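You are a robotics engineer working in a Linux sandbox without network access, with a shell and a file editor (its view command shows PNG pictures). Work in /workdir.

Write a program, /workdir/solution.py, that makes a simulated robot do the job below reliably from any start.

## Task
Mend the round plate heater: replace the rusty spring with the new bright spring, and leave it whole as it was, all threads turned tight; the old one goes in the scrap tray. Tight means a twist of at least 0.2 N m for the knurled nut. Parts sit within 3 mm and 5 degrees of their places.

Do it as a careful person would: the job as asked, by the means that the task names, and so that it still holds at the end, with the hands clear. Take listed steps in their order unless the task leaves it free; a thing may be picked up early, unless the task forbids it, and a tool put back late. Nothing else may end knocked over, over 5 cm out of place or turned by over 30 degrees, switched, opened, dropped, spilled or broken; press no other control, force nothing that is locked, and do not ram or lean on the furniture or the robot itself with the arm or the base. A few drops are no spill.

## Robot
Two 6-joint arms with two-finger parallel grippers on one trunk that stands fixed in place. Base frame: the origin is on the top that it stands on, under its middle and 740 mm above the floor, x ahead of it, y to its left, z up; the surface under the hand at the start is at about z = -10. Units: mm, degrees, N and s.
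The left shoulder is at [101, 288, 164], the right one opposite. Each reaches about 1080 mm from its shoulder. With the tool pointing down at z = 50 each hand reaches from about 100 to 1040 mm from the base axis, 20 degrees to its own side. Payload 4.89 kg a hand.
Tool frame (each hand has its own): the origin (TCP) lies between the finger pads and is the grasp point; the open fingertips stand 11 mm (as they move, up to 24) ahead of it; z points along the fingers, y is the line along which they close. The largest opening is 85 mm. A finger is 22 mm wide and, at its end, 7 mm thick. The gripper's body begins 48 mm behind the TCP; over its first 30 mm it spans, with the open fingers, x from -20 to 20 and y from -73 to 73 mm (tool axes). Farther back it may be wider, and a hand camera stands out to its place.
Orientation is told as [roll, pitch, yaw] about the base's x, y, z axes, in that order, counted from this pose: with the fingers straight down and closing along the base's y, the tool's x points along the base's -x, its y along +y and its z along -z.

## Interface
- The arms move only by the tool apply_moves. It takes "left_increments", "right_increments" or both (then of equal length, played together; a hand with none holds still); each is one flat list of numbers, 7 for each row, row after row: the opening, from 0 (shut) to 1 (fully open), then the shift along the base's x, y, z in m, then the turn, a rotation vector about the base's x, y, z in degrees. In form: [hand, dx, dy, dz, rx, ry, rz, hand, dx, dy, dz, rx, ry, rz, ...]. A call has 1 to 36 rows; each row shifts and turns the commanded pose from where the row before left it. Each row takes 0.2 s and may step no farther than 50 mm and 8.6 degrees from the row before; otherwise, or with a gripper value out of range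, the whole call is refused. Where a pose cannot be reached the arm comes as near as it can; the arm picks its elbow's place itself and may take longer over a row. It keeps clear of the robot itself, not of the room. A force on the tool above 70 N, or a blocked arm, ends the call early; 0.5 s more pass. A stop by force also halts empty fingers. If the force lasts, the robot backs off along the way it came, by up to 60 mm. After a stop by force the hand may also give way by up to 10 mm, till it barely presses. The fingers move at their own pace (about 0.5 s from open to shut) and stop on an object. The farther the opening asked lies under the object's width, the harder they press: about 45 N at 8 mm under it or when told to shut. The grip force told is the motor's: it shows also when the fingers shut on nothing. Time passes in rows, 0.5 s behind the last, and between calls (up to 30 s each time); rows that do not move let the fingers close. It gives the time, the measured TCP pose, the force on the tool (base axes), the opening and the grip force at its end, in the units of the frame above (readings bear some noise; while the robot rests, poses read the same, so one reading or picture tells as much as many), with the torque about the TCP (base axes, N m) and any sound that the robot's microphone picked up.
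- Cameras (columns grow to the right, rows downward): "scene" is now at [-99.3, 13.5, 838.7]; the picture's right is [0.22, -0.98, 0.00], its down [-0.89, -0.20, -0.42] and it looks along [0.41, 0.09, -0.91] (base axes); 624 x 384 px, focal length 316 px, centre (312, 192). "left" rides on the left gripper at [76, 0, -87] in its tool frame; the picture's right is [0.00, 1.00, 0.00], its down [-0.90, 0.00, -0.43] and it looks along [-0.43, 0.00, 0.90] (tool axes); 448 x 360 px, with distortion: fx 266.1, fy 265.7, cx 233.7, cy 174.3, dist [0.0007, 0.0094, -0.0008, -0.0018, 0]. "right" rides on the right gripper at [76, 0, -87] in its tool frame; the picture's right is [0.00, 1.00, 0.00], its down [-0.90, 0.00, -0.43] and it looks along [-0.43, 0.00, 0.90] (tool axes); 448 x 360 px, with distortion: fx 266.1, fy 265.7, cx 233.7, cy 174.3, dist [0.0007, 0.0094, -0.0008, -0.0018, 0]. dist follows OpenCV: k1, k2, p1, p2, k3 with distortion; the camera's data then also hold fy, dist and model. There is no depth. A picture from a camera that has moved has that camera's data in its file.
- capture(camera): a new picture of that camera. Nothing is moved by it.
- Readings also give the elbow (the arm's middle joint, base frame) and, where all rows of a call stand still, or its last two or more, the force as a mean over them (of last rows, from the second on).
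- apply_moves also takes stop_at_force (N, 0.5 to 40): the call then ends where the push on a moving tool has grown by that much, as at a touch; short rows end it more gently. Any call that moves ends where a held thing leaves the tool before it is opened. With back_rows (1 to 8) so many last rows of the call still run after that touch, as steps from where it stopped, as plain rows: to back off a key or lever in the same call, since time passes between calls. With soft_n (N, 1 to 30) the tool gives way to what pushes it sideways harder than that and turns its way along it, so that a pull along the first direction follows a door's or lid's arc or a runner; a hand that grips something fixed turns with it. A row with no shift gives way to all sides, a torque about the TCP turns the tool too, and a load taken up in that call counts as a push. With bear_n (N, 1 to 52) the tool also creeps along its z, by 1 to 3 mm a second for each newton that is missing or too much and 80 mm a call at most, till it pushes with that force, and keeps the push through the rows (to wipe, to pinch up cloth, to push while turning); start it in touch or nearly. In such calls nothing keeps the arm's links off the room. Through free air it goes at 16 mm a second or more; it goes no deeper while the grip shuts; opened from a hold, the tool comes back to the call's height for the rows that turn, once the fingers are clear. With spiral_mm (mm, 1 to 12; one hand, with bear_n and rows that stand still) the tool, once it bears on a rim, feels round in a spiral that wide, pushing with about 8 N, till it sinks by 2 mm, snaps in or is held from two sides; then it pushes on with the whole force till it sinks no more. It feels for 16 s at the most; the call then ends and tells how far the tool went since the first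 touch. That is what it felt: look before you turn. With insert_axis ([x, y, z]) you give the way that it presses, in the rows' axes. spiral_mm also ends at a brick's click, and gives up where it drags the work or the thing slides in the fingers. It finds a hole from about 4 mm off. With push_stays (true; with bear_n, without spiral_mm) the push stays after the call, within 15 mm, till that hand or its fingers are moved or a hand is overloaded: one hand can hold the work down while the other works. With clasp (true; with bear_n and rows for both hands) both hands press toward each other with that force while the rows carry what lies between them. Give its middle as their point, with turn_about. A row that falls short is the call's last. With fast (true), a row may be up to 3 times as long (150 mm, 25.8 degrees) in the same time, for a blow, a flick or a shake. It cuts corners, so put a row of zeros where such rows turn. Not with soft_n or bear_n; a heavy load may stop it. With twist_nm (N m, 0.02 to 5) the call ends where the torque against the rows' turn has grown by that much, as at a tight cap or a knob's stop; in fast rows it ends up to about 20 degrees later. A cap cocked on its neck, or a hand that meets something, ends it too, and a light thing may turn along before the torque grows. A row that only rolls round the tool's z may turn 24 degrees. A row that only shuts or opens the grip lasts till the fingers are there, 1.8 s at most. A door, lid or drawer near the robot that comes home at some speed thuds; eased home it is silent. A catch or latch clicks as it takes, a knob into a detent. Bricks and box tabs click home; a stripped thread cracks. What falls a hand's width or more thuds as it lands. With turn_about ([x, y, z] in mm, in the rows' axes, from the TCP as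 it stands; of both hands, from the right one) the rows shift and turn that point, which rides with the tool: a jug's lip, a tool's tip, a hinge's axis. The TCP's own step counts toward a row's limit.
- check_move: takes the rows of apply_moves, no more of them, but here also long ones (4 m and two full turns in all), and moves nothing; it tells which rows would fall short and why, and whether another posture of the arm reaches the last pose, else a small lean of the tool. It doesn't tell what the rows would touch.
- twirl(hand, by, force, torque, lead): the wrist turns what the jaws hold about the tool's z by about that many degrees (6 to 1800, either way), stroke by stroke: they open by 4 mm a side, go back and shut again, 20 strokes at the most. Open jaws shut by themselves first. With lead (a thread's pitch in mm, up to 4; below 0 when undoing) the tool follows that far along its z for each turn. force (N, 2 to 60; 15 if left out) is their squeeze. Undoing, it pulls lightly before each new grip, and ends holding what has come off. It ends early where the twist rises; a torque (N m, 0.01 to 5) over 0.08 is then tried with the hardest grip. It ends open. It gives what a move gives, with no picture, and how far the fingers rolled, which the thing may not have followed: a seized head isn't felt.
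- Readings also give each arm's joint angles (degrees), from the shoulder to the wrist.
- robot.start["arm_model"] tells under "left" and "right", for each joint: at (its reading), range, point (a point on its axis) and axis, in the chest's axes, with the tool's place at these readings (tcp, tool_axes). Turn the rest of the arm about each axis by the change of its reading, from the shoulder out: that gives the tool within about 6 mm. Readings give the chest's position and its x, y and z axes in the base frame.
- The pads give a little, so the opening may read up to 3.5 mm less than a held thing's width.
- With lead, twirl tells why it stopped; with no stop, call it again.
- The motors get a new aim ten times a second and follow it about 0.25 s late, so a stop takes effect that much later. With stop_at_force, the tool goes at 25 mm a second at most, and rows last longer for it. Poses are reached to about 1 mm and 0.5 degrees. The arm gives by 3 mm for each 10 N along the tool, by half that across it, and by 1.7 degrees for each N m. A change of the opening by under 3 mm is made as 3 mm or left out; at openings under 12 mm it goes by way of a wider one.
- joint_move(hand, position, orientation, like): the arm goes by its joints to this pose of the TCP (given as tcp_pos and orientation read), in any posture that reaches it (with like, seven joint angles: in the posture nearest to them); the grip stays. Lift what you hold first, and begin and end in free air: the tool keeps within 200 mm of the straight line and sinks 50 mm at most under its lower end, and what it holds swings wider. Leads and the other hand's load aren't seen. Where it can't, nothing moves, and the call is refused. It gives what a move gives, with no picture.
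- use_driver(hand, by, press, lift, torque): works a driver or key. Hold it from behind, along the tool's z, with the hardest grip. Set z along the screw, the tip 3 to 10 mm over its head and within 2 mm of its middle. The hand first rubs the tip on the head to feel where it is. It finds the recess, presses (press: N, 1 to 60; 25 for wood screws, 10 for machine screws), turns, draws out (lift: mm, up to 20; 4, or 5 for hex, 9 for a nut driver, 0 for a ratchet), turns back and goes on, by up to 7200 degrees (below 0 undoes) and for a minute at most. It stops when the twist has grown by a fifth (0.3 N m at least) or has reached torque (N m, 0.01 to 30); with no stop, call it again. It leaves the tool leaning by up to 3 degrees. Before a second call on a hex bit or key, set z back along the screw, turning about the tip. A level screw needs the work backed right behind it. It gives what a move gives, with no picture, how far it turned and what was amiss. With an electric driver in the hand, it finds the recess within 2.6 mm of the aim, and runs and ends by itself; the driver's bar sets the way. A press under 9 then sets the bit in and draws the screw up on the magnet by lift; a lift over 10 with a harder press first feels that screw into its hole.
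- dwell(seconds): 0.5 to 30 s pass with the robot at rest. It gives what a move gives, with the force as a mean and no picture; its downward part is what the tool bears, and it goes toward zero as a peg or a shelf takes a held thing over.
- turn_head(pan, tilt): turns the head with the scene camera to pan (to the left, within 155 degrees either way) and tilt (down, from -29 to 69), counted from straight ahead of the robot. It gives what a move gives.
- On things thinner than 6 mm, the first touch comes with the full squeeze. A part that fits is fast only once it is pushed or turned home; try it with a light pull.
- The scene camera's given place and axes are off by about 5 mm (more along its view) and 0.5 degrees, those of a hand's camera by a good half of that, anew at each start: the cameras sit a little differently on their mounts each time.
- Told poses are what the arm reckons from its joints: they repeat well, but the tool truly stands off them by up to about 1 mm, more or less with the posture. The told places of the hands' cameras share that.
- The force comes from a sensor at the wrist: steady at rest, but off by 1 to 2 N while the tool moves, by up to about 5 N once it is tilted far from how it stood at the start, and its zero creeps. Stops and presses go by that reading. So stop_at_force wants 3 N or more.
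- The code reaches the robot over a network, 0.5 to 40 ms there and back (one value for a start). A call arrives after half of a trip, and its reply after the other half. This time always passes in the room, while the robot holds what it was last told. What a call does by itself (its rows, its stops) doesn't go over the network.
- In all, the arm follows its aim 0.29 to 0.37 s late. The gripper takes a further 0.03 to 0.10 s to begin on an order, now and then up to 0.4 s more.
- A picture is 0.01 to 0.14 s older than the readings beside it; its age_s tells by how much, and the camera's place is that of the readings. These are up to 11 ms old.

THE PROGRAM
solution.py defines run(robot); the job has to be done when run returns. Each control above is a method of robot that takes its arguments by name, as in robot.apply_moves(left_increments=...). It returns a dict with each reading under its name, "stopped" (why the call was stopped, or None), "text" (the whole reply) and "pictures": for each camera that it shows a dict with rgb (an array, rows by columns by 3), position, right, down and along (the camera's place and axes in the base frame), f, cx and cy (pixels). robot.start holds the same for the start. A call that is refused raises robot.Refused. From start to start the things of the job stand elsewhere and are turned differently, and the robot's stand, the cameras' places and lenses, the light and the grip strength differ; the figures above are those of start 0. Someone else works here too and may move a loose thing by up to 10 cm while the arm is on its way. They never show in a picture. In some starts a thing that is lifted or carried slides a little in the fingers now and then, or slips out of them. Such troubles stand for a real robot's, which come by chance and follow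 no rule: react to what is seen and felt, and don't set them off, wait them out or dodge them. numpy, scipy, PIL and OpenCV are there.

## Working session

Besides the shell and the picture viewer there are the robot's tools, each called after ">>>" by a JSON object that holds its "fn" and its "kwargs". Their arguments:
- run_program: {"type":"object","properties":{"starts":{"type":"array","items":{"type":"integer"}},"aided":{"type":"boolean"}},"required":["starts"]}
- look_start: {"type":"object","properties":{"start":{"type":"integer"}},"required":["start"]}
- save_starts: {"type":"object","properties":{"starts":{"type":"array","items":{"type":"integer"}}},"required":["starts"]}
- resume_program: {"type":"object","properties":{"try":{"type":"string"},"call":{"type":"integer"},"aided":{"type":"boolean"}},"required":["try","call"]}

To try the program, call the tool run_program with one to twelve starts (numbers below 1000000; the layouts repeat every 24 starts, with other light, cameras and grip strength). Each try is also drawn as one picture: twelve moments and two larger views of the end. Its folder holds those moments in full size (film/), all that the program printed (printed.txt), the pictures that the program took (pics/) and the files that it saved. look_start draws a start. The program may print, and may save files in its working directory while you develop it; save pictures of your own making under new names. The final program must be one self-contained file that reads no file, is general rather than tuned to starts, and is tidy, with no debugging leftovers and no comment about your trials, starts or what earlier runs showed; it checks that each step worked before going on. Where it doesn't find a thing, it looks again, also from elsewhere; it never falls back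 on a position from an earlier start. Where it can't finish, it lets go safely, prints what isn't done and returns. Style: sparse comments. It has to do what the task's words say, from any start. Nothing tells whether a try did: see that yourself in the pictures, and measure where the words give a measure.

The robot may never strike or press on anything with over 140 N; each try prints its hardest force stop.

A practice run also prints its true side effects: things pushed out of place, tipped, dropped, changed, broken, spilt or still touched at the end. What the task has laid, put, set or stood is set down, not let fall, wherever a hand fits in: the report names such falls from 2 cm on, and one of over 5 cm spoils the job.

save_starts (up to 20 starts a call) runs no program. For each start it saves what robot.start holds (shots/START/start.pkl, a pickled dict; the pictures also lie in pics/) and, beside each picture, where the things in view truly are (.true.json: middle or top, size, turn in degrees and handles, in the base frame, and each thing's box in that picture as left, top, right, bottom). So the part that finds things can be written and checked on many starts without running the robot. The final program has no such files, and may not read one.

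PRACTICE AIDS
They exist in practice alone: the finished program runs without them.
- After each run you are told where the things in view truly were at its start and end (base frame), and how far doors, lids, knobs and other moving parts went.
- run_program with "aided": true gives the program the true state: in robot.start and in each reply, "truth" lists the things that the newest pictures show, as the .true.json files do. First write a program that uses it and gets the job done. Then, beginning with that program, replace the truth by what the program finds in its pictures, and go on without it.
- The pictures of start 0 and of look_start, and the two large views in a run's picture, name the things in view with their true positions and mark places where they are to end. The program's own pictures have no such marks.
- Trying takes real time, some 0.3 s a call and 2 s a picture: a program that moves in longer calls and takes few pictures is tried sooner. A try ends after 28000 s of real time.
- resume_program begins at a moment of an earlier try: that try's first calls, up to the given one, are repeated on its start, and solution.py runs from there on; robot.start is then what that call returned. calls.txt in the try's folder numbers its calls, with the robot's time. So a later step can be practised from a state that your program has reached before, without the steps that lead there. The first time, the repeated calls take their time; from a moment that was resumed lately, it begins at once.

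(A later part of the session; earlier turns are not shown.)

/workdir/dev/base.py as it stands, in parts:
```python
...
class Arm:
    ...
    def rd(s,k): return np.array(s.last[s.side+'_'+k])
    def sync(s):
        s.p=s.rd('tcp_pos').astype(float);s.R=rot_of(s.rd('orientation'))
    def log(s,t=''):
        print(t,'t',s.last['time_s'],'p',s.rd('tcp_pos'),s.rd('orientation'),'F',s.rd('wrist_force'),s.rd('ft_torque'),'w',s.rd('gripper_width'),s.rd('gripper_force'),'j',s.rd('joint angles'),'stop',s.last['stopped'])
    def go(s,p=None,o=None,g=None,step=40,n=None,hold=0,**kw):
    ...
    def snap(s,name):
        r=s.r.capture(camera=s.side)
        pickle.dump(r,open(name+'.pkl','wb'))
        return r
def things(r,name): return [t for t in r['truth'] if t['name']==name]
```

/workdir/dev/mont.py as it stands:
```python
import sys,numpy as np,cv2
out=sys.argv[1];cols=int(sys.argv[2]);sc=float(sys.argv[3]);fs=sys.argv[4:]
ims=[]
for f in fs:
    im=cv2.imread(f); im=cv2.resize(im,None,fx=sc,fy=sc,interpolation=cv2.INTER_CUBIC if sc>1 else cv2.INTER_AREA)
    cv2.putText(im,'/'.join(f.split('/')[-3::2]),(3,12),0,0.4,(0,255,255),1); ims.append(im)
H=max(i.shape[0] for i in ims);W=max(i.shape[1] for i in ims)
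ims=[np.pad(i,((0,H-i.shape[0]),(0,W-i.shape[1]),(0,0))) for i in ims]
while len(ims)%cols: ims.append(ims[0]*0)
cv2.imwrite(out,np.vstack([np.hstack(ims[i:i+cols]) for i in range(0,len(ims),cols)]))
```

```bash
cd /workdir; cut -c1-130 runs/005_start0/printed.txt | head -8; python3 dev/mont.py pics/m.png 3 1.3 $(ls runs/005_start0/pics/*_left.png | sed -n '2,3p;7p')
```

```text
g85 t 8.6 p [399.8 280.5   9.8] [0. 0. 0.] F [ 0.7 -0.7  0.2] [0.07 0.08 0.01] w 85.3 0.0 j [  0.9   5.2   0.  143.5 148.7  90.   
g60 t 14.5 p [399.8 280.1  17.9] [0. 0. 0.] F [ 0.5 -0.5  0.8] [ 0.05  0.05 -0.01] w 60.3 0.0 j [  1.    3.8   0.  143.1 146.8  90
g40 t 19.8 p [400.5 280.3  21.4] [0. 0. 0.] F [ 0.1 -0.1  0.7] [-0.03  0.03  0.02] w 40.3 0.1 j [  1.    3.1   0.  142.8 145.9  90
g34 t 25.1 p [400.4 280.1  22. ] [0. 0. 0.] F [ 0.5 -0.4  0.7] [0.07 0.03 0.03] w 34.3 0.2 j [  1.    3.    0.  142.8 145.8  90.  
g26 t 30.1 p [399.6 279.9  22.9] [0. 0. 0.] F [ 0.3 -0.1  0.6] [-0.01  0.04  0.  ] w 26.5 0.0 j [  1.    2.8   0.  142.8 145.6  90
g18 t 35.0 p [400.  279.8  23.4] [0. 0. 0.] F [ 0.7 -0.3  0.3] [0.04 0.11 0.  ] w 18.5 0.2 j [  1.    2.8   0.  142.8 145.6  90.  
g0 t 39.9 p [400.3 280.1  22.9] [0. 0. 0.] F [ 0.3 -0.1 -0.1] [0.   0.03 0.  ] w 0.0 32.1 j [  1.    2.9   0.  142.8 145.6  90.   
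["left joints allow a turn about the tool's z of: [170.0, -170.0]"]
```

View /workdir/pics/m.png

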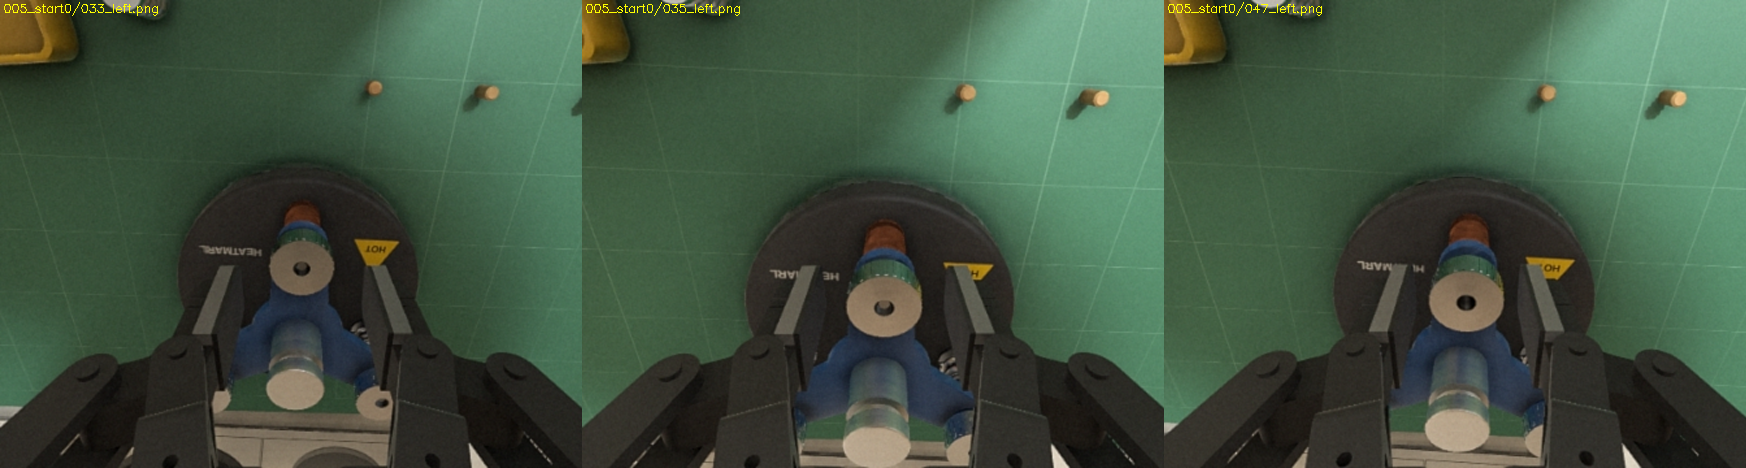

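```bash
cd /workdir; ls -l --time-style=full-iso runs/005_start0 solution.py | cut -c30-; cat dev/base.py > solution.py; cat >> solution.py <<'E'
import time
def extra(r):
    print([l for l in r['text'].split('\n') if not l.startswith(('left_','right_','chest','head','time'))])
def rows(a,rs,**kw):
    a.last=a.r.apply_moves(**{a.side+'_increments':[float(x) for r in rs for x in r]},**kw)
def run(robot):
    t0=time.time()
    T=robot.start
    nuts=[np.array(t['centre']) for t in things(T,'knurled nut')]
    a=Arm(robot,'left')
    n=nuts[0]
    a.go([n[0],n[1],150],g=45);a.log()
    a.go([n[0],n[1],92]);a.log()
    for yaw in (0,90,180,-90):
        if yaw==-90: a.go(o=[0,0,45])
        a.go(o=[0,0,yaw],g=36,hold=3);a.log('open')
        a.go(g=24,hold=4);a.log('24')
        a.go(g=0,hold=4);a.log('0')
        a.go(g=36,hold=2)
    a.go(o=[0,0,-130])
    print('real',time.time()-t0)
    for i in range(8):
        rows(a,[[18/85,0,0,0,0,0,0]]*2+[[18/85,0,0,24/360/1000,0,0,24]]*13+[[18/85,0,0,0,0,0,0]]*2);a.log('turned')
        rows(a,[[18/85,0,0,0.002,0,0,0]]+[[18/85,0,0,0,0,0,0]]*3);a.log('pull')
        rows(a,[[18/85,0,0,-0.002,0,0,0]]+[[18/85,0,0,0,0,0,0]]+[[35/85,0,0,0,0,0,0]]*2+[[35/85,0,0,0,0,0,-24]]*13);a.log('back')
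        r=a.snap('b%d'%i)
        print([(t['centre'],t['yaw'],t['tilt']) for t in things(r,'knurled nut')],'real',time.time()-t0)
E
```

```text
 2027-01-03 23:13:01.420173177 +0000 solution.py



063 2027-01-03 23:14:12.057267698 +0000 a0.pkl
063 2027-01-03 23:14:13.726536852 +0000 a1.pkl
063 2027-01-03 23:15:54.074281476 +0000 b0.pkl
063 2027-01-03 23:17:42.678631886 +0000 b1.pkl
063 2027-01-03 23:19:22.490810147 +0000 b2.pkl
063 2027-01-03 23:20:59.644809807 +0000 b3.pkl
737 1970-01-01 00:00:00.000000000 +0000 calls.txt
096 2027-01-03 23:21:17.864194117 +0000 film
816 1970-01-01 00:00:00.000000000 +0000 film.png
096 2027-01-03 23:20:59.637156461 +0000 pics
836 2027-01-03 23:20:59.644809807 +0000 printed.txt
520 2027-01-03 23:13:15.857701271 +0000 solution.py
```

>>> {"fn": "run_program", "kwargs": {"starts": [0], "aided": true}}

```text
start 0: the program ran to its end; ended at 123 s after 52 calls; force stops 0; side effects: none; picture: runs/006_start0/film.png
truly, at the start (base frame, mm): round plate heater middle [357.0, 126.0, 39.0], turned -93.0 degrees; bright spring middle [195.0, 55.0, 15.0], turned -30.0 degrees; bright spring middle [376.0, 80.0, 43.0], turned -93.0 degrees; bright spring middle [381.0, 170.0, 43.0], turned -93.0 degrees; spring bracket middle [339.0, 127.0, 78.0], turned -93.0 degrees; knurled nut middle [300.0, 130.0, 73.0], turned -93.0 degrees; knurled nut middle [376.0, 80.0, 73.0], turned -93.0 degrees; knurled nut middle [381.0, 170.0, 73.0], turned -93.0 degrees; rusty spring middle [300.0, 130.0, 43.0], turned -93.0 degrees; scrap tray top [171.0, -29.0, 3.0], turned -176.0 degrees; leaflet middle [618.0, 20.0, 123.0], turned -94.0 degrees; green project board middle [325.0, 13.0, 2.0], turned -92.0 degrees
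truly, at the end (base frame, mm): round plate heater middle [357.0, 128.0, 39.0], turned -94.0 degrees; bright spring middle [195.0, 56.0, 15.0], turned -30.0 degrees; spring bracket middle [339.0, 129.0, 78.0], turned -94.0 degrees; knurled nut middle [300.0, 132.0, 79.0], turned -101.0 degrees; knurled nut middle [375.0, 81.0, 73.0], turned -94.0 degrees; knurled nut middle [381.0, 171.0, 73.0], turned -94.0 degrees; scrap tray top [171.0, -28.0, 3.0], turned -176.0 degrees; green project board middle [325.0, 13.0, 2.0], turned -92.0 degrees; leaflet middle [618.0, 20.0, 123.0], turned -94.0 degrees; scrap tray middle [171.0, -28.0, 12.0], turned -176.0 degrees
01 -1.000e-01  1.462e+02] F [ 0.   0.  -0.3] [ 0.    0.04 -0.03] w 23.9 26.3 j [ 29.   -7.6   0.  136.2 128.5  89.6 175.2] stop None
pull t 88.6 p [300.1 132.   98. ] [ 4.000e-01 -1.000e-01  1.462e+02] F [ 0.9 -0.6 -6.7] [ 0.02  0.03 -0.01] w 23.9 26.1 j [ 29.   -7.6   0.  136.2 128.5  89.6 175.2] stop None
back t 92.9 p [300.3 131.5  98. ] [ 3.00e-01 -1.00e-01 -1.66e+02] F [ 0.2  0.3 -0.6] [-0.06  0.06  0.01] w 35.1 0.1 j [  29.1   -7.5    0.   136.3  128.9   89.8 -136.9] stop None
[([300.0, 132.0, 77.0], 33.0, 0), ([375.0, 81.0, 73.0], -94.0, 0), ([381.0, 171.0, 73.0], -94.0, 0)] real 223.35930800437927
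turned t 97.2 p [300.2 131.8  99. ] [  0.    0.  146.5] F [-2.5 -0.9 -0.3] [ 0.03 -0.03 -0.02] w 23.9 26.2 j [ 29.3  -7.6   0.  136.1 128.6  90.  175.8] stop None
pull t 98.6 p [300.1 131.8  99. ] [  0.    0.  146.3] F [ 0.7 -0.6 -4.3] [0.07 0.01 0.01] w 23.9 26.3 j [ 29.3  -7.6   0.  136.1 128.6  90.1 175.6] stop None
back t 102.8 p [300.2 132.1  99.1] [ 2.000e-01 -1.000e-01 -1.658e+02] F [ 1.  -0.1  0.3] [0.   0.15 0.02] w 35.1 0.0 j [  29.1   -7.7    0.   136.2  128.6   89.8 -136.7] stop None
[([300.0, 132.0, 78.0], -12.0, 0), ([375.0, 81.0, 73.0], -94.0, 0), ([381.0, 171.0, 73.0], -94.0, 0)] real 252.08954572677612
turned t 107.1 p [300.7 131.9 100.7] [  0.4   0.  146.2] F [ 0.7 -0.2  0.1] [0.02 0.11 0.02] w 23.9 25.8 j [ 29.   -7.8   0.  136.  128.1  89.6 175.2] stop None
pull t 108.6 p [300.5 131.7 102.7] [  0.4   0.  146.2] F [-0.2  0.2 -0.9] [-0.04 -0.01  0.  ] w 23.9 26.5 j [ 29.   -8.1   0.  135.8 127.7  89.6 175.1] stop None
back t 112.8 p [300.2 131.5 100.5] [ 1.000e-01 -2.000e-01 -1.657e+02] F [ 0.1 -0.2 -0.4] [-0.02  0.02  0.  ] w 35.1 0.0 j [  29.1   -7.8    0.   136.   128.2   89.8 -136.6] stop None
[([300.0, 132.0, 79.0], -56.0, 0), ([375.0, 81.0, 73.0], -94.0, 0), ([381.0, 171.0, 73.0], -94.0, 0)] real 276.9944860935211
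turned t 117.1 p [300.3 131.8 102.6] [  0.5   0.  146.3] F [ 0.5  0.  -0.9] [-0.04  0.08  0.02] w 23.9 26.5 j [ 28.9  -8.2   0.  135.9 127.8  89.5 175.2] stop None
pull t 118.6 p [300.5 131.8 104.1] [  0.5   0.  146.2] F [ 0.3 -0.3 -0.9] [0.02 0.04 0.01] w 23.9 26.2 j [ 28.9  -8.3   0.  135.8 127.5  89.5 175.1] stop None
back t 122.8 p [300.6 131.7 101.8] [ 1.00e-01  0.00e+00 -1.66e+02] F [ 0.3 -0.1 -0.4] [-0.01  0.06  0.  ] w 35.1 0.0 j [  29.2   -7.9    0.   135.9  128.    89.9 -136.9] stop None
[([300.0, 132.0, 79.0], -101.0, 0), ([375.0, 81.0, 73.0], -94.0, 0), ([381.0, 171.0, 73.0], -94.0, 0)] real 301.2266569137573
```

```bash
cd /workdir; sed -e 's/ j \[.*\]//' -e 's/stop None//' runs/006_start0/printed.txt | head -32
```

```text
 t 2.6 p [299.2 129.9 149.6] [0.1 0.  0. ] F [ 0.8  0.8 -0.3] [-0.15  0.13  0.01] w 45.2 0.0 
 t 3.6 p [299.4 129.8  91.7] [0.  0.1 0. ] F [0.2 0.  0.6] [-0.01  0.03  0.  ] w 45.2 0.0 
open t 5.3 p [299.4 129.9  91.8] [0.  0.1 0. ] F [ 0.2 -0.1  0.3] [-0.02  0.03  0.01] w 36.4 0.1 
24 t 7.5 p [299.3 129.7  91.9] [0.  0.1 0. ] F [ 1.1 -0.5  0.6] [-0.07  0.1   0.04] w 26.0 17.7 
0 t 9.2 p [299.3 129.7  91.9] [0.  0.1 0.1] F [0.2 0.1 1.1] [ 0.14 -0.01  0.01] w 26.0 42.9 
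open t 14.7 p [299.3 129.7  91.5] [ 0.1  0.  90. ] F [ 0.4 -0.6  0.4] [0.06 0.06 0.02] w 35.6 0.0 
24 t 16.7 p [299.8 129.7  91.8] [ 0.  0. 90.] F [ 0.  -0.4  0.9] [0.02 0.06 0.  ] w 26.0 16.4 
0 t 18.6 p [299.8 129.7  91.8] [ 0.  0. 90.] F [-1.1  0.4  2.9] [ 0.08  0.1  -0.01] w 26.0 43.0 
open t 22.2 p [299.5 130.8  91.5] [1.000e-01 0.000e+00 1.462e+02] F [ 0.1 -0.3  0.2] [0.02 0.03 0.  ] w 35.6 0.1 
24 t 24.1 p [299.2 130.4  91.6] [  0.2   0.  146.2] F [-1.1 -2.4  0.3] [-0.01  0.1   0.01] w 25.2 4.9 
0 t 25.9 p [299.3 130.4  91.6] [ 3.000e-01 -1.000e-01  1.464e+02] F [-3.2 -1.9  1.1] [-0.09  0.17  0.11] w 25.2 41.6 
open t 36.1 p [299.7 130.8  91.6] [ 1.00e-01 -1.00e-01 -1.24e+02] F [ 0.4 -0.1 -0.4] [-0.02  0.07  0.  ] w 35.9 0.0 
24 t 37.9 p [300.1 130.6  91.8] [ 2.000e-01 -1.000e-01 -1.239e+02] F [ 2.5 -1.1  0.2] [-0.1   0.02  0.01] w 25.2 4.4 
0 t 39.8 p [300.2 130.6  91.8] [ 1.000e-01 -1.000e-01 -1.238e+02] F [-0.8  1.   2.2] [-0.14  0.02  0.06] w 25.2 41.3 
real 83.22496056556702
turned t 47.3 p [299.8 130.7  92.5] [  0.2   0.  146.2] F [-1.4 -4.8 -0.1] [ 0.03 -0.02 -0.02] w 23.9 25.3 
pull t 48.7 p [299.8 131.4  92.3] [1.000e-01 0.000e+00 1.462e+02] F [-0.6 -3.3 -2.4] [ 0.04  0.02 -0.01] w 23.9 25.7 
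back t 53.0 p [300.3 131.6  92.5] [ 2.000e-01 -1.000e-01 -1.659e+02] F [0.3 0.  0.1] [-0.05  0.03  0.01] w 35.1 0.0 
[([300.0, 131.0, 74.0], -145.0, 0), ([375.0, 81.0, 73.0], -94.0, 0), ([381.0, 171.0, 73.0], -94.0, 0)] real 115.27548861503601
turned t 57.3 p [300.3 131.6  93.6] [  0.2   0.  146.3] F [-0.8 -4.  -0.7] [0.01 0.07 0.  ] w 23.9 26.4 
pull t 58.7 p [300.3 131.6  93.6] [1.000e-01 0.000e+00 1.461e+02] F [ 0.9 -0.5 -4.3] [-0.03  0.04  0.06] w 23.9 25.9 
back t 63.0 p [300.5 132.2  94.2] [ 2.000e-01 -1.000e-01 -1.658e+02] F [ 0.3 -0.3 -0.3] [0.03 0.03 0.01] w 35.1 0.0 
[([300.0, 132.0, 75.0], 168.0, 0), ([374.0, 81.0, 73.0], -94.0, 0), ([381.0, 171.0, 73.0], -94.0, 0)] real 141.7630684375763
turned t 67.2 p [300.4 131.8  95.4] [  0.2   0.3 146.4] F [ 0.2 -0.4 -0.4] [ 0.   -0.01  0.02] w 23.9 26.3 
pull t 68.7 p [300.4 131.8  95.4] [  0.2   0.3 146.2] F [ 0.8 -0.5 -6.8] [-0.01  0.01  0.01] w 23.9 26.7 
back t 72.9 p [300.4 132.3  95.4] [ 3.000e-01 -1.000e-01 -1.657e+02] F [ 0.3 -0.5 -0.3] [0.05 0.06 0.01] w 35.1 0.0 
[([300.0, 132.0, 76.0], 124.0, 0), ([375.0, 81.0, 73.0], -94.0, 0), ([381.0, 171.0, 73.0], -94.0, 0)] real 169.5990288257599
turned t 77.2 p [300.4 131.4  96.5] [  0.3   0.  146.2] F [ 1.   0.4 -3.9] [-0.02  0.07  0.03] w 23.9 26.2 
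pull t 78.7 p [300.4 131.4  96.5] [  0.3   0.  146.2] F [ 1.1 -0.5 -7.1] [-0.01  0.05  0.04] w 23.9 26.8 
back t 82.9 p [300.1 131.7  97. ] [ 0.000e+00 -1.000e-01 -1.656e+02] F [ 0.6  0.  -0.3] [-0.01  0.11  0.01] w 35.1 0.0 
[([300.0, 132.0, 77.0], 79.0, 0), ([375.0, 81.0, 73.0], -94.0, 0), ([381.0, 171.0, 73.0], -94.0, 0)] real 196.90873885154724
turned t 87.2 p [300.1 132.   97.9] [ 4.000e-01 -1.000e-01  1.462e+02] F [ 0.   0.  -0.3] [ 0.    0.04 -0.03] w 23.9 26.3 
```

>>> {"fn": "save_starts", "kwargs": {"starts": [24,35,39,43,63,67,1000,1001]}}

```text
shots/24: start.pkl, pics/000_scene.true.json, pics/000_right.true.json, pics/000_left.true.json
shots/35: start.pkl, pics/000_scene.true.json, pics/000_right.true.json, pics/000_left.true.json
shots/39: start.pkl, pics/000_scene.true.json, pics/000_right.true.json, pics/000_left.true.json
shots/43: start.pkl, pics/000_scene.true.json, pics/000_right.true.json, pics/000_left.true.json
start 63: the simulator could not run this start; take another
shots/67: start.pkl, pics/000_scene.true.json, pics/000_right.true.json, pics/000_left.true.json
shots/1000: start.pkl, pics/000_scene.true.json, pics/000_right.true.json, pics/000_left.true.json
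shots/1001: start.pkl, pics/000_scene.true.json, pics/000_right.true.json, pics/000_left.true.json
```

```bash
cd /workdir; python3 - <<'E'
import pickle,json,os
for s in (0,24,11,35,39,19,43,63,67,16,1000,17,1001):
    if not os.path.exists(f'shots/{s}/start.pkl'): continue
    d=pickle.load(open(f'shots/{s}/start.pkl','rb'))
    t=json.load(open(f'shots/{s}/pics/000_scene.true.json'))
    print('---',s,d['left_tcp_pos'],d['pictures']['scene']['f'],d['pictures']['left']['f'],d['pictures']['left']['cx'], d['head pan, tilt'],[(o.get('centre',o.get('top')),o['yaw'],o.get('tilt')) for o in t['things'][:2]+[x for x in t['things'] if 'top' in x]])
E
sed -i 's/^R0=/np.set_printoptions(suppress=True,precision=2,linewidth=200)\nR0=/' dev/base.py
cat dev/base.py > solution.py; cat >> solution.py <<'E'
import time
def rows(a,rs,**kw):
    a.last=a.r.apply_moves(**{a.side+'_increments':[float(x) for r in rs for x in r]},**kw)
def run(robot):
    t0=time.time();print('T0',t0%10000)
    a=Arm(robot,'left')
    a.go([380,100,330]);a.go([350,100,200]);a.log()
    for d in ([0,0,0],[.2,0,0],[.2,0,0],[.2,0,0],[.2,0,0],[-.2,0,0],[-.2,0,0],[-.2,0,0],[0,.3,0],[0,.3,0],[0,-.3,0],[0,-.3,0],[0,0,.3],[0,0,.3],[0,0,-.3],[0,0,-.3],[0,0,-20],[0,0,20],[0,0,-20],[0,0,20]):
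        rows(a,[[1,*np.array(d)/1000,0,0,0]]);print(d,a.rd('tcp_pos'),a.rd('orientation'),a.last['time_s'])
    rows(a,[[1,0,0,0,0,0,-24]]*7);a.log()
    for ang,n in ((72,4),(36,8),(25.8,11)):
        try:
            rows(a,[[1,0,0,0,0,0,ang]]*n,fast=True);a.log('fast%d'%ang)
            rows(a,[[1,0,0,0,0,0,-ang]]*n,fast=True);a.log('fast%d'%ang)
        except robot.Refused as e: print('ref',e)
    rows(a,[[1,0,0,0,0,0,24]]*7);a.log()
    a.sync()
    for p,yaw in (([98,-14,45],0),([98,-14,45],-170),([81,222,40],0),([81,222,40],-90)):
        d=np.array(p)-a.p
        t=time.time()
        r=robot.check_move(left_increments=[1,0,0,0,0,0,yaw,1,d[0]/1000,d[1]/1000,0,0,0,0,1,0,0,d[2]/1000,0,0,0]);print({k:v for k,v in r.items() if k not in('truth','pictures')},time.time()-t)
    a.go([250,0,200],[0,0,-170]);a.snap('p0')
    a.go([250,0,200],[0,-45,-170]);a.log();a.snap('p1')
    a.go([170,170,250],[0,-45,-130]);a.log();a.snap('p2')
    print('T1',time.time()%10000)
E
```

```text
--- 0 [441.1, 397.2, 338.2] 315.7 266.1 233.7 [12.5, 65.1] [([357.0, 126.0, 39.0], -93.0, 0), ([195.0, 55.0, 15.0], -30.0, 0), ([171.0, -29.0, 3.0], -176.0, None)]
--- 24 [577.2, 481.5, 252.3] 251.3 266.1 233.7 [25.6, 62.0] [([357.0, 126.0, 40.0], -93.0, 0), ([195.0, 55.0, 16.0], -30.0, 0), ([171.0, -29.0, 4.0], -176.0, None)]
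--- 11 [632.5, 485.2, 338.6] 295.8 266.1 233.7 [5.2, 65.9] [([348.0, 88.0, 40.0], -128.0, 0), ([143.0, 177.0, 0.0], -104.0, 90), ([111.0, 95.0, 0.0], -106.0, None)]
--- 35 [628.6, 502.7, 285.5] 293.2 266.1 233.7 [14.7, 65.7] [([348.0, 88.0, 42.0], -128.0, 0), ([143.0, 177.0, 3.0], -104.0, 90), ([111.0, 95.0, 2.0], -106.0, None)]
--- 39 [600.4, 294.8, 315.5] 304.7 266.1 233.7 [-5.1, 60.6] [([353.0, 52.0, 40.0], -59.0, 0), ([200.0, 191.0, 16.0], -139.0, 0), ([268.0, -135.0, 4.0], -85.0, None)]
--- 19 [471.8, -47.0, 254.5] 258.9 266.1 233.7 [-57.8, 68.8] [([-197.0, -99.0, 48.0], 78.0, 0), ([-56.0, -179.0, 15.0], 27.0, 0)]
--- 43 [551.8, 320.2, 352.8] 288.2 266.1 233.7 [2.8, 64.8] [([297.0, 103.0, 42.0], -102.0, 0), ([156.0, 183.0, 10.0], -153.0, 0), ([248.0, -100.0, 7.0], -88.0, None)]
--- 67 [590.1, 358.4, 340.4] 231.3 266.1 233.7 [0.6, 58.6] [([297.0, 103.0, 44.0], -102.0, 0), ([156.0, 183.0, 12.0], -153.0, 0), ([247.0, -100.0, 9.0], -88.0, None)]
--- 16 [598.6, 353.2, 337.7] 292.2 266.1 233.7 [17.7, 67.2] [([325.0, 79.0, 39.0], -102.0, 0), ([180.0, 109.0, 15.0], -135.0, 0), ([164.0, -46.0, 3.0], -47.0, None)]
--- 1000 [509.7, 342.8, 348.6] 291.2 266.1 233.7 [18.9, 65.6] [([325.0, 79.0, 39.0], -102.0, 0), ([180.0, 109.0, 15.0], -135.0, 0), ([164.0, -46.0, 3.0], -47.0, None)]
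--- 17 [524.7, 199.2, 321.1] 317.0 266.1 233.7 [-12.1, 66.4] [([292.0, 25.0, 46.0], -111.0, 0), ([132.0, -21.0, 23.0], -11.0, 0), ([130.0, -178.0, 11.0], -22.0, None)]
--- 1001 [561.6, 337.3, 299.7] 302.6 266.1 233.7 [-0.7, 65.4] [([332.0, 83.0, 40.0], -111.0, 0), ([172.0, 38.0, 16.0], -11.0, 0), ([169.0, -120.0, 4.0], -22.0, None)]
```

>>> {"fn": "run_program", "kwargs": {"starts": [6,9,11,12], "aided": true}}

```text
start 6: the program ran to its end; ended at 40 s after 38 calls; force stops 0; side effects: none; picture: runs/008_start6/film.png
truly, at the start (base frame, mm): round plate heater middle [257.0, 46.0, 48.0], turned -113.0 degrees; bright spring middle [98.0, -14.0, 24.0], turned -32.0 degrees; spring bracket middle [240.0, 53.0, 87.0], turned -113.0 degrees; knurled nut middle [204.0, 68.0, 82.0], turned -113.0 degrees; knurled nut middle [258.0, -4.0, 82.0], turned -113.0 degrees; knurled nut middle [294.0, 79.0, 82.0], turned -113.0 degrees; scrap tray top [138.0, -157.0, 12.0], turned -98.0 degrees; leaflet middle [560.0, -3.0, 132.0], turned -100.0 degrees; green project board middle [264.0, 17.0, 11.0], turned -98.0 degrees
truly, at the end (base frame, mm): round plate heater middle [257.0, 46.0, 48.0], turned -113.0 degrees; bright spring middle [98.0, -14.0, 24.0], turned -32.0 degrees; spring bracket middle [240.0, 53.0, 87.0], turned -113.0 degrees; knurled nut middle [204.0, 68.0, 82.0], turned -113.0 degrees; knurled nut middle [258.0, -4.0, 82.0], turned -113.0 degrees; knurled nut middle [294.0, 79.0, 82.0], turned -113.0 degrees; rusty spring middle [204.0, 68.0, 52.0], turned -113.0 degrees; scrap tray top [138.0, -157.0, 12.0], turned -98.0 degrees; green project board middle [264.0, 17.0, 11.0], turned -98.0 degrees; leaflet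 middle [560.0, -3.0, 132.0], turned -100.0 degrees; scrap tray middle [138.0, -157.0, 21.0], turned -98.0 degrees
115.9] F [-0.4 -0.4 -0.2] [ 0.05 -0.04 -0.01] w 85.3 0.1 j [ 29.7  -7.3   0.  118.7 111.3  90.  145.6] stop None
fast25 t 28.6 p [349.8  99.8 200.4] [  -0.1    0.  -168.2] F [0.5 0.  0. ] [0.01 0.06 0.01] w 85.3 0.1 j [  29.8   -7.3    0.   118.7  111.3   90.  -138.4] stop None
 t 30.7 p [349.8 100.  200.2] [ 0.2 -0.2  0. ] F [-0.1 -0.2  0.5] [ 0.04 -0.01 -0.01] w 85.3 0.1 j [ 29.9  -7.4   0.  118.8 111.6  90.3  29.9] stop None
{'stopped': None, 'text': "left hand would fall short: row 3 (row 3: the arm would meet the robot's body; short by 25.0 mm and 0.0 degrees; no clear posture reaches the last pose from here; it does with the tool turned by [-11.0, 11.0, 0.0] degrees about the base axes)", 'left hand would fall short': "row 3 (row 3: the arm would meet the robot's body; short by 25.0 mm and 0.0 degrees; no clear posture reaches the last pose from here; it does with the tool turned by [-11.0, 11.0, 0.0] degrees about the base axes)"} 0.12883925437927246
{'stopped': None, 'text': 'every row is in reach', 'every row is in reach': ''} 0.13538885116577148
{'stopped': None, 'text': "left hand would fall short: row 3 (row 3: the arm would meet the robot's body; short by 49.0 mm and 0.0 degrees; no clear posture reaches the last pose from here; it does with the tool turned by [11.0, 11.0, 0.0] degrees about the base axes)", 'left hand would fall short': "row 3 (row 3: the arm would meet the robot's body; short by 49.0 mm and 0.0 degrees; no clear posture reaches the last pose from here; it does with the tool turned by [11.0, 11.0, 0.0] degrees about the base axes)"} 0.13164138793945312
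{'stopped': None, 'text': "left hand would fall short: row 3 (row 3: the arm would meet the robot's body; short by 31.0 mm and 0.0 degrees; no clear posture reaches the last pose from here; it does with the tool turned by [11.0, 11.0, 0.0] degrees about the base axes)", 'left hand would fall short': "row 3 (row 3: the arm would meet the robot's body; short by 31.0 mm and 0.0 degrees; no clear posture reaches the last pose from here; it does with the tool turned by [11.0, 11.0, 0.0] degrees about the base axes)"} 0.13029026985168457
 t 37.8 p [251.4   0.5 200.2] [   0.1  -44.7 -170.2] F [ 1.2  0.1 -0.5] [ 0.    0.2  -0.11] w 85.3 0.0 j [  32.7    9.6    0.   103.2   76.7   61.5 -146.9] stop None
 t 39.8 p [171.3 170.2 249.6] [   0.1  -45.1 -129.9] F [ 1.5  0.9 -1.3] [-0.13  0.26 -0.12] w 85.3 0.1 j [  -4.2  -38.     0.   131.1   58.2   59.4 -143.9] stop None
T1 8998.55933380127

start 9: the program ran to its end; ended at 37 s after 38 calls; force stops 0; side effects: none; picture: runs/008_start9/film.png
truly, at the start (base frame, mm): round plate heater middle [319.0, 58.0, 45.0], turned -139.0 degrees; bright spring middle [81.0, 222.0, 13.0], turned -4.0 degrees; bright spring middle [367.0, 72.0, 49.0], turned -139.0 degrees; spring bracket middle [307.0, 72.0, 84.0], turned -139.0 degrees; knurled nut middle [282.0, 101.0, 79.0], turned -139.0 degrees; knurled nut middle [299.0, 12.0, 79.0], turned -139.0 degrees; knurled nut middle [367.0, 72.0, 79.0], turned -139.0 degrees; scrap tray top [189.0, -107.0, 10.0], turned -104.0 degrees; leaflet middle [604.0, -16.0, 129.0], turned -104.0 degrees; green project board middle [333.0, 53.0, 8.0], turned -104.0 degrees
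truly, at the end (base frame, mm): round plate heater middle [319.0, 58.0, 45.0], turned -139.0 degrees; bright spring middle [81.0, 222.0, 13.0], turned -4.0 degrees; bright spring middle [299.0, 12.0, 49.0], turned -139.0 degrees; spring bracket middle [307.0, 72.0, 84.0], turned -139.0 degrees; knurled nut middle [282.0, 101.0, 79.0], turned -139.0 degrees; knurled nut middle [299.0, 12.0, 79.0], turned -139.0 degrees; knurled nut middle [367.0, 72.0, 79.0], turned -139.0 degrees; scrap tray top [189.0, -107.0, 10.0], turned -104.0 degrees; green project board middle [333.0, 53.0, 8.0], turned -104.0 degrees; leaflet middle [604.0, -16.0, 129.0], turned -104.0 degrees; scrap tray middle [189.0, -107.0, 18.0], turned -104.0 degrees
.2] F [-0.6  0.  -0.2] [ 0.  -0.1  0. ] w 85.2 0.2 j [ 29.7  -7.3   0.  118.7 111.3  90.  145.9] stop None
fast25 t 26.7 p [349.7 100.1 200. ] [  -0.1    0.  -168.1] F [-0.4  0.1  0.1] [-0.01 -0.06 -0.01] w 85.2 0.0 j [  29.8   -7.3    0.   118.8  111.4   90.  -138.3] stop None
 t 28.7 p [349.6 100.2 199.8] [ 0.   0.  -0.1] F [-0.2 -0.1  0.4] [ 0.   -0.03 -0.01] w 85.2 0.0 j [ 29.8  -7.4   0.  118.9 111.6  90.   29.7] stop None
{'stopped': None, 'text': "left hand would fall short: row 3 (row 3: the arm would meet the robot's body; short by 22.0 mm and 0.0 degrees; no clear posture reaches the last pose from here; it does with the tool turned by [-11.0, 11.0, 0.0] degrees about the base axes)", 'left hand would fall short': "row 3 (row 3: the arm would meet the robot's body; short by 22.0 mm and 0.0 degrees; no clear posture reaches the last pose from here; it does with the tool turned by [-11.0, 11.0, 0.0] degrees about the base axes)"} 0.08833932876586914
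{'stopped': None, 'text': 'every row is in reach', 'every row is in reach': ''} 0.09607601165771484
{'stopped': None, 'text': "left hand would fall short: row 3 (row 3: the arm would meet the robot's body; short by 55.0 mm and 0.0 degrees; no clear posture reaches the last pose from here; it does with the tool turned by [11.0, 11.0, 0.0] degrees about the base axes)", 'left hand would fall short': "row 3 (row 3: the arm would meet the robot's body; short by 55.0 mm and 0.0 degrees; no clear posture reaches the last pose from here; it does with the tool turned by [11.0, 11.0, 0.0] degrees about the base axes)"} 0.10545682907104492
{'stopped': None, 'text': "left hand would fall short: row 3 (row 3: the arm would meet the robot's body; short by 31.0 mm and 0.0 degrees; no clear posture reaches the last pose from here; it does with the tool turned by [11.0, 11.0, 0.0] degrees about the base axes)", 'left hand would fall short': "row 3 (row 3: the arm would meet the robot's body; short by 31.0 mm and 0.0 degrees; no clear posture reaches the last pose from here; it does with the tool turned by [11.0, 11.0, 0.0] degrees about the base axes)"} 0.1173856258392334
 t 35.5 p [250.8  -1.2 199.8] [   0.1  -44.9 -170. ] F [-1.2  1.4 -3.6] [-0.25  0.25  0.1 ] w 85.2 0.1 j [  32.8    9.8    0.   103.2   76.8   61.2 -146.7] stop None
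 t 37.3 p [170.8 168.2 249.1] [   0.   -44.9 -129.8] F [-0.7  0.3 -1.7] [-0.2   0.08  0.  ] w 85.2 0.1 j [  -3.6  -38.     0.   131.2   58.8   59.1 -143.2] stop None
T1 8995.427139520645

start 11: the program ran to its end; ended at 42 s after 38 calls; force stops 0; side effects: none; picture: runs/008_start11/film.png
truly, at the start (base frame, mm): round plate heater middle [348.0, 88.0, 40.0], turned -128.0 degrees; bright spring middle [143.0, 177.0, 0.0], turned -104.0 degrees; spring bracket middle [333.0, 99.0, 79.0], turned -128.0 degrees; knurled nut middle [303.0, 123.0, 74.0], turned -128.0 degrees; knurled nut middle [337.0, 39.0, 74.0], turned -128.0 degrees; knurled nut middle [392.0, 111.0, 74.0], turned -128.0 degrees; scrap tray top [111.0, 95.0, 0.0], turned -106.0 degrees; leaflet middle [602.0, 26.0, 123.0], turned -102.0 degrees; green project board middle [318.0, 70.0, 2.0], turned -103.0 degrees
truly, at the end (base frame, mm): round plate heater middle [348.0, 88.0, 40.0], turned -128.0 degrees; bright spring middle [143.0, 177.0, 0.0], turned -104.0 degrees; spring bracket middle [333.0, 99.0, 79.0], turned -128.0 degrees; knurled nut middle [303.0, 123.0, 74.0], turned -128.0 degrees; knurled nut middle [337.0, 39.0, 74.0], turned -128.0 degrees; knurled nut middle [392.0, 111.0, 74.0], turned -128.0 degrees; scrap tray top [111.0, 95.0, 0.0], turned -106.0 degrees; scrap tray middle [110.0, 95.0, 8.0], turned -106.0 degrees; leaflet middle [602.0, 26.0, 123.0], turned -102.0 degrees; green project board middle [318.0, 70.0, 2.0], turned -103.0 degrees
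5.9] F [ 0.4 -0.3 -0.1] [ 0.04  0.05 -0.01] w 85.1 0.0 j [ 29.7  -7.3   0.  118.6 111.2  90.  145.6] stop None
fast25 t 30.5 p [350.1  99.9 200.2] [   0.1    0.  -168.3] F [ 0.4 -0.2 -0.6] [0.02 0.05 0.  ] w 85.1 0.0 j [  29.7   -7.4    0.   118.8  111.5   90.  -138.6] stop None
 t 32.7 p [350.1 100.  200.2] [-0.2 -0.1  0.1] F [-0.2 -0.1  0.1] [ 0.02 -0.04  0.  ] w 85.1 0.0 j [ 29.6  -7.5   0.  118.9 111.6  89.9  29.7] stop None
{'stopped': None, 'text': "left hand would fall short: row 3 (row 3: the arm would meet the robot's body; short by 23.0 mm and 0.0 degrees; no clear posture reaches the last pose from here; it does with the tool turned by [-11.0, 11.0, 0.0] degrees about the base axes)", 'left hand would fall short': "row 3 (row 3: the arm would meet the robot's body; short by 23.0 mm and 0.0 degrees; no clear posture reaches the last pose from here; it does with the tool turned by [-11.0, 11.0, 0.0] degrees about the base axes)"} 0.22954869270324707
{'stopped': None, 'text': 'every row is in reach', 'every row is in reach': ''} 0.12478303909301758
{'stopped': None, 'text': "left hand would fall short: row 3 (row 3: the arm would meet the robot's body; short by 54.0 mm and 0.0 degrees; no clear posture reaches the last pose from here; it does with the tool turned by [11.0, 11.0, 0.0] degrees about the base axes)", 'left hand would fall short': "row 3 (row 3: the arm would meet the robot's body; short by 54.0 mm and 0.0 degrees; no clear posture reaches the last pose from here; it does with the tool turned by [11.0, 11.0, 0.0] degrees about the base axes)"} 0.11495685577392578
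{'stopped': None, 'text': "left hand would fall short: row 3 (row 3: the arm would meet the robot's body; short by 31.0 mm and 0.0 degrees; no clear posture reaches the last pose from here; it does with the tool turned by [11.0, 11.0, 0.0] degrees about the base axes)", 'left hand would fall short': "row 3 (row 3: the arm would meet the robot's body; short by 31.0 mm and 0.0 degrees; no clear posture reaches the last pose from here; it does with the tool turned by [11.0, 11.0, 0.0] degrees about the base axes)"} 0.1510775089263916
 t 39.9 p [249.3   1.  200.5] [   0.   -44.8 -170.1] F [ 0.2 -0.8 -0.4] [ 0.06  0.01 -0.12] w 85.1 0.1 j [  32.8    9.4    0.   103.5   76.7   61.4 -146.8] stop None
 t 41.9 p [169.1 170.5 249.5] [   0.5  -44.8 -130.1] F [ 1.3 -0.8 -0.9] [-0.01  0.13 -0.23] w 85.1 0.0 j [  -4.3  -38.7    0.   131.3   58.1   59.4 -144. ] stop None
T1 9001.63652229309

start 12: the program ran to its end; ended at 40 s after 38 calls; force stops 0; side effects: none; picture: runs/008_start12/film.png
truly, at the start (base frame, mm): round plate heater middle [395.0, 5.0, 43.0], turned -45.0 degrees; bright spring middle [152.0, -22.0, 4.0], turned 80.0 degrees; bright spring middle [442.0, -12.0, 48.0], turned -45.0 degrees; spring bracket middle [382.0, -8.0, 83.0], turned -45.0 degrees; knurled nut middle [355.0, -36.0, 78.0], turned -45.0 degrees; knurled nut middle [442.0, -12.0, 78.0], turned -45.0 degrees; knurled nut middle [378.0, 51.0, 78.0], turned -45.0 degrees; scrap tray top [220.0, -186.0, 8.0], turned -98.0 degrees; leaflet middle [636.0, -43.0, 127.0], turned -97.0 degrees; green project board middle [345.0, -12.0, 6.0], turned -98.0 degrees
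truly, at the end (base frame, mm): round plate heater middle [395.0, 5.0, 43.0], turned -45.0 degrees; bright spring middle [152.0, -22.0, 4.0], turned 80.0 degrees; bright spring middle [442.0, -12.0, 48.0], turned -45.0 degrees; spring bracket middle [382.0, -8.0, 83.0], turned -45.0 degrees; knurled nut middle [355.0, -36.0, 78.0], turned -45.0 degrees; knurled nut middle [442.0, -12.0, 78.0], turned -45.0 degrees; knurled nut middle [378.0, 51.0, 78.0], turned -45.0 degrees; scrap tray top [220.0, -186.0, 8.0], turned -98.0 degrees; green project board middle [345.0, -12.0, 6.0], turned -98.0 degrees; leaflet middle [636.0, -43.0, 127.0], turned -97.0 degrees; scrap tray middle [220.0, -186.0, 16.0], turned -98.0 degrees
1 115.7] F [ 0.  -0.1 -0.2] [ 0.02 -0.01  0.03] w 85.2 0.1 j [ 29.7  -7.3   0.  118.6 111.2  89.9 145.4] stop None
fast25 t 29.1 p [349.6  99.5 200. ] [   0.2    0.1 -167.9] F [ 0.  -0.1  0.2] [ 0.01 -0.01  0.02] w 85.2 0.1 j [  29.8   -7.5    0.   119.   111.8   89.9 -138.2] stop None
 t 31.2 p [349.7  99.6 199.7] [0.3 0.1 0. ] F [0.2 0.  0. ] [0.   0.02 0.03] w 85.2 0.1 j [ 29.9  -7.2   0.  118.6 111.3  90.2  29.9] stop None
{'stopped': None, 'text': "left hand would fall short: row 3 (row 3: the arm would meet the robot's body; short by 24.0 mm and 0.0 degrees; no clear posture reaches the last pose from here; it does with the tool turned by [-11.0, 11.0, 0.0] degrees about the base axes)", 'left hand would fall short': "row 3 (row 3: the arm would meet the robot's body; short by 24.0 mm and 0.0 degrees; no clear posture reaches the last pose from here; it does with the tool turned by [-11.0, 11.0, 0.0] degrees about the base axes)"} 0.12152838706970215
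{'stopped': None, 'text': 'every row is in reach', 'every row is in reach': ''} 0.11320018768310547
{'stopped': None, 'text': "left hand would fall short: row 3 (row 3: the arm would meet the robot's body; short by 54.0 mm and 0.0 degrees; no clear posture reaches the last pose from here; it does with the tool turned by [11.0, 11.0, 0.0] degrees about the base axes)", 'left hand would fall short': "row 3 (row 3: the arm would meet the robot's body; short by 54.0 mm and 0.0 degrees; no clear posture reaches the last pose from here; it does with the tool turned by [11.0, 11.0, 0.0] degrees about the base axes)"} 0.10733985900878906
{'stopped': None, 'text': "left hand would fall short: row 3 (row 3: the arm would meet the robot's body; short by 31.0 mm and 0.0 degrees; no clear posture reaches the last pose from here; it does with the tool turned by [11.0, 11.0, 0.0] degrees about the base axes)", 'left hand would fall short': "row 3 (row 3: the arm would meet the robot's body; short by 31.0 mm and 0.0 degrees; no clear posture reaches the last pose from here; it does with the tool turned by [11.0, 11.0, 0.0] degrees about the base axes)"} 0.13616704940795898
 t 38.2 p [251.2   0.8 200.1] [  -0.4  -45.1 -170.1] F [-0.6  0.2 -0.5] [ 0.   -0.01 -0.02] w 85.2 0.1 j [  32.8    9.9    0.   102.9   76.1   61.6 -147.1] stop None
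 t 40.4 p [171.3 170.3 249.5] [  -0.3  -45.1 -130. ] F [-0.7 -0.3 -0.1] [ 0.03 -0.09  0.  ] w 85.2 0.1 j [  -4.   -37.7    0.   131.    58.3   59.5 -143.9] stop None
T1 8998.930126667023
```

```bash
cd /workdir; grep -h '^T[01]' runs/008*/printed.txt; sed -e 's/ F \[.*\]//' -e 's/stop None//' runs/008_start6/printed.txt | head -30 | cut -c1-200;sed -e 's/ F \[.*\]//' -e 's/stop None//' runs/008_start9/printed.txt | head -22 | cut -c1-200;  python3 dev/mont.py pics/m.png 3 1 $(ls runs/008_start{6,9,11}/pics/*_left.png | grep -v 000_)
```

```text
T0 8960.521659612656
T1 9001.63652229309
T0 8960.723484754562
T1 8998.930126667023
T0 8960.806311130524
T1 8998.55933380127
T0 8960.779249429703
T1 8995.427139520645
T0 8960.806311130524
 t 3.1 p [350.1 100.  200.2] [0.1 0.  0.1] 
[0, 0, 0] [350.2 100.  200.5] [ 0.  -0.1  0.1] 4.0
[0.2, 0, 0] [350.2 100.  200.5] [ 0.  -0.1  0.1] 4.9
[0.2, 0, 0] [350.2 100.  200.5] [ 0.  -0.1  0.1] 5.8
[0.2, 0, 0] [350.2 100.  200.5] [ 0.  -0.1  0.1] 6.7
[0.2, 0, 0] [351.2 100.4 200.6] [ 0.  -0.1  0.1] 7.5
[-0.2, 0, 0] [351.2 100.4 200.6] [ 0.  -0.1  0.1] 8.4
[-0.2, 0, 0] [350.1  99.9 200.5] [ 0.  -0.1  0.1] 9.3
[-0.2, 0, 0] [350.1  99.9 200.4] [ 0.  -0.1  0.1] 10.2
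[0, 0.3, 0] [350.1  99.9 200.4] [ 0.  -0.1  0.1] 11.0
[0, 0.3, 0] [350.1  99.9 200.4] [ 0.  -0.1  0.1] 11.9
[0, -0.3, 0] [350.1  99.9 200.4] [ 0.  -0.1  0.1] 12.8
[0, -0.3, 0] [350.1  99.9 200.4] [ 0.  -0.1  0.1] 13.7
[0, 0, 0.3] [350.1  99.9 200.4] [ 0.  -0.1  0.1] 14.6
[0, 0, 0.3] [350.2  99.9 200.4] [ 0.  -0.1  0.1] 15.4
[0, 0, -0.3] [350.1  99.9 200.4] [ 0.  -0.1  0.1] 16.3
[0, 0, -0.3] [350.1  99.9 200.4] [ 0.  -0.1  0.1] 17.2
[0, 0, -20] [350.5  99.9 180.5] [0.1 0.  0.1] 18.1
[0, 0, 20] [350.2 100.  200.6] [ 0.  -0.1  0.1] 18.9
[0, 0, -20] [350.3 100.  180.4] [0.1 0.  0.1] 19.8
[0, 0, 20] [350.  100.2 200.5] [ 0.  -0.1  0.1] 20.7
 t 22.8 p [350.1 100.1 200.1] [   0.    -0.2 -167.9] 
ref row 1 steps farther than a row can; nothing moved
ref row 1 steps farther than a row can; nothing moved
fast25 t 25.7 p [349.9 100.  200. ] [  0.1  -0.1 115.9] 
fast25 t 28.6 p [349.8  99.8 200.4] [  -0.1    0.  -168.2] 
 t 30.7 p [349.8 100.  200.2] [ 0.2 -0.2  0. ] 
{'stopped': None, 'text': "left hand would fall short: row 3 (row 3: the arm would meet the robot's body; short by 25.0 mm and 0.0 degrees; no clear posture reaches the last pose from here; it does wi
{'stopped': None, 'text': 'every row is in reach', 'every row is in reach': ''} 0.13538885116577148
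T0 8960.779249429703
 t 3.0 p [349.7 100.4 199.5] [ 0.   0.1 -0.1] 
[0, 0, 0] [349.8 100.5 199.9] [-0.1  0.  -0.1] 3.8
[0.2, 0, 0] [349.8 100.5 199.9] [-0.1  0.1 -0.1] 4.6
[0.2, 0, 0] [349.8 100.5 199.9] [-0.1  0.1 -0.1] 5.4
[0.2, 0, 0] [350.4  99.5 199.6] [-0.1  0.1 -0.1] 6.2
[0.2, 0, 0] [350.4  99.5 199.7] [-0.1  0.1 -0.1] 7.0
[-0.2, 0, 0] [350.4  99.5 199.7] [-0.1  0.1 -0.1] 7.8
[-0.2, 0, 0] [350.4  99.5 199.7] [-0.1  0.1 -0.1] 8.6
[-0.2, 0, 0] [350.4  99.5 199.7] [-0.1  0.1 -0.1] 9.4
[0, 0.3, 0] [349.7 100.7 199.7] [-0.1  0.  -0.1] 10.2
[0, 0.3, 0] [349.7 100.6 199.6] [-0.1  0.1 -0.1] 11.1
[0, -0.3, 0] [349.7 100.6 199.6] [-0.1  0.1 -0.1] 11.8
[0, -0.3, 0] [349.7 100.6 199.6] [-0.1  0.1 -0.1] 12.7
[0, 0, 0.3] [349.7 100.6 199.6] [-0.1  0.1 -0.1] 13.4
[0, 0, 0.3] [349.8 100.5 200.8] [-0.1  0.  -0.1] 14.3
[0, 0, -0.3] [349.8 100.5 200.8] [-0.1  0.1 -0.1] 15.1
[0, 0, -0.3] [349.9 100.3 199.5] [-0.1  0.1 -0.1] 15.9
[0, 0, -20] [350.2 100.  180.4] [-0.1  0.1 -0.1] 16.7
[0, 0, 20] [349.8 100.5 199.7] [-0.1  0.  -0.1] 17.5
[0, 0, -20] [350.1 100.2 180.5] [-0.1  0.1 -0.1] 18.3
[0, 0, 20] [349.7 100.4 200.1] [-0.1  0.  -0.1] 19.1
```

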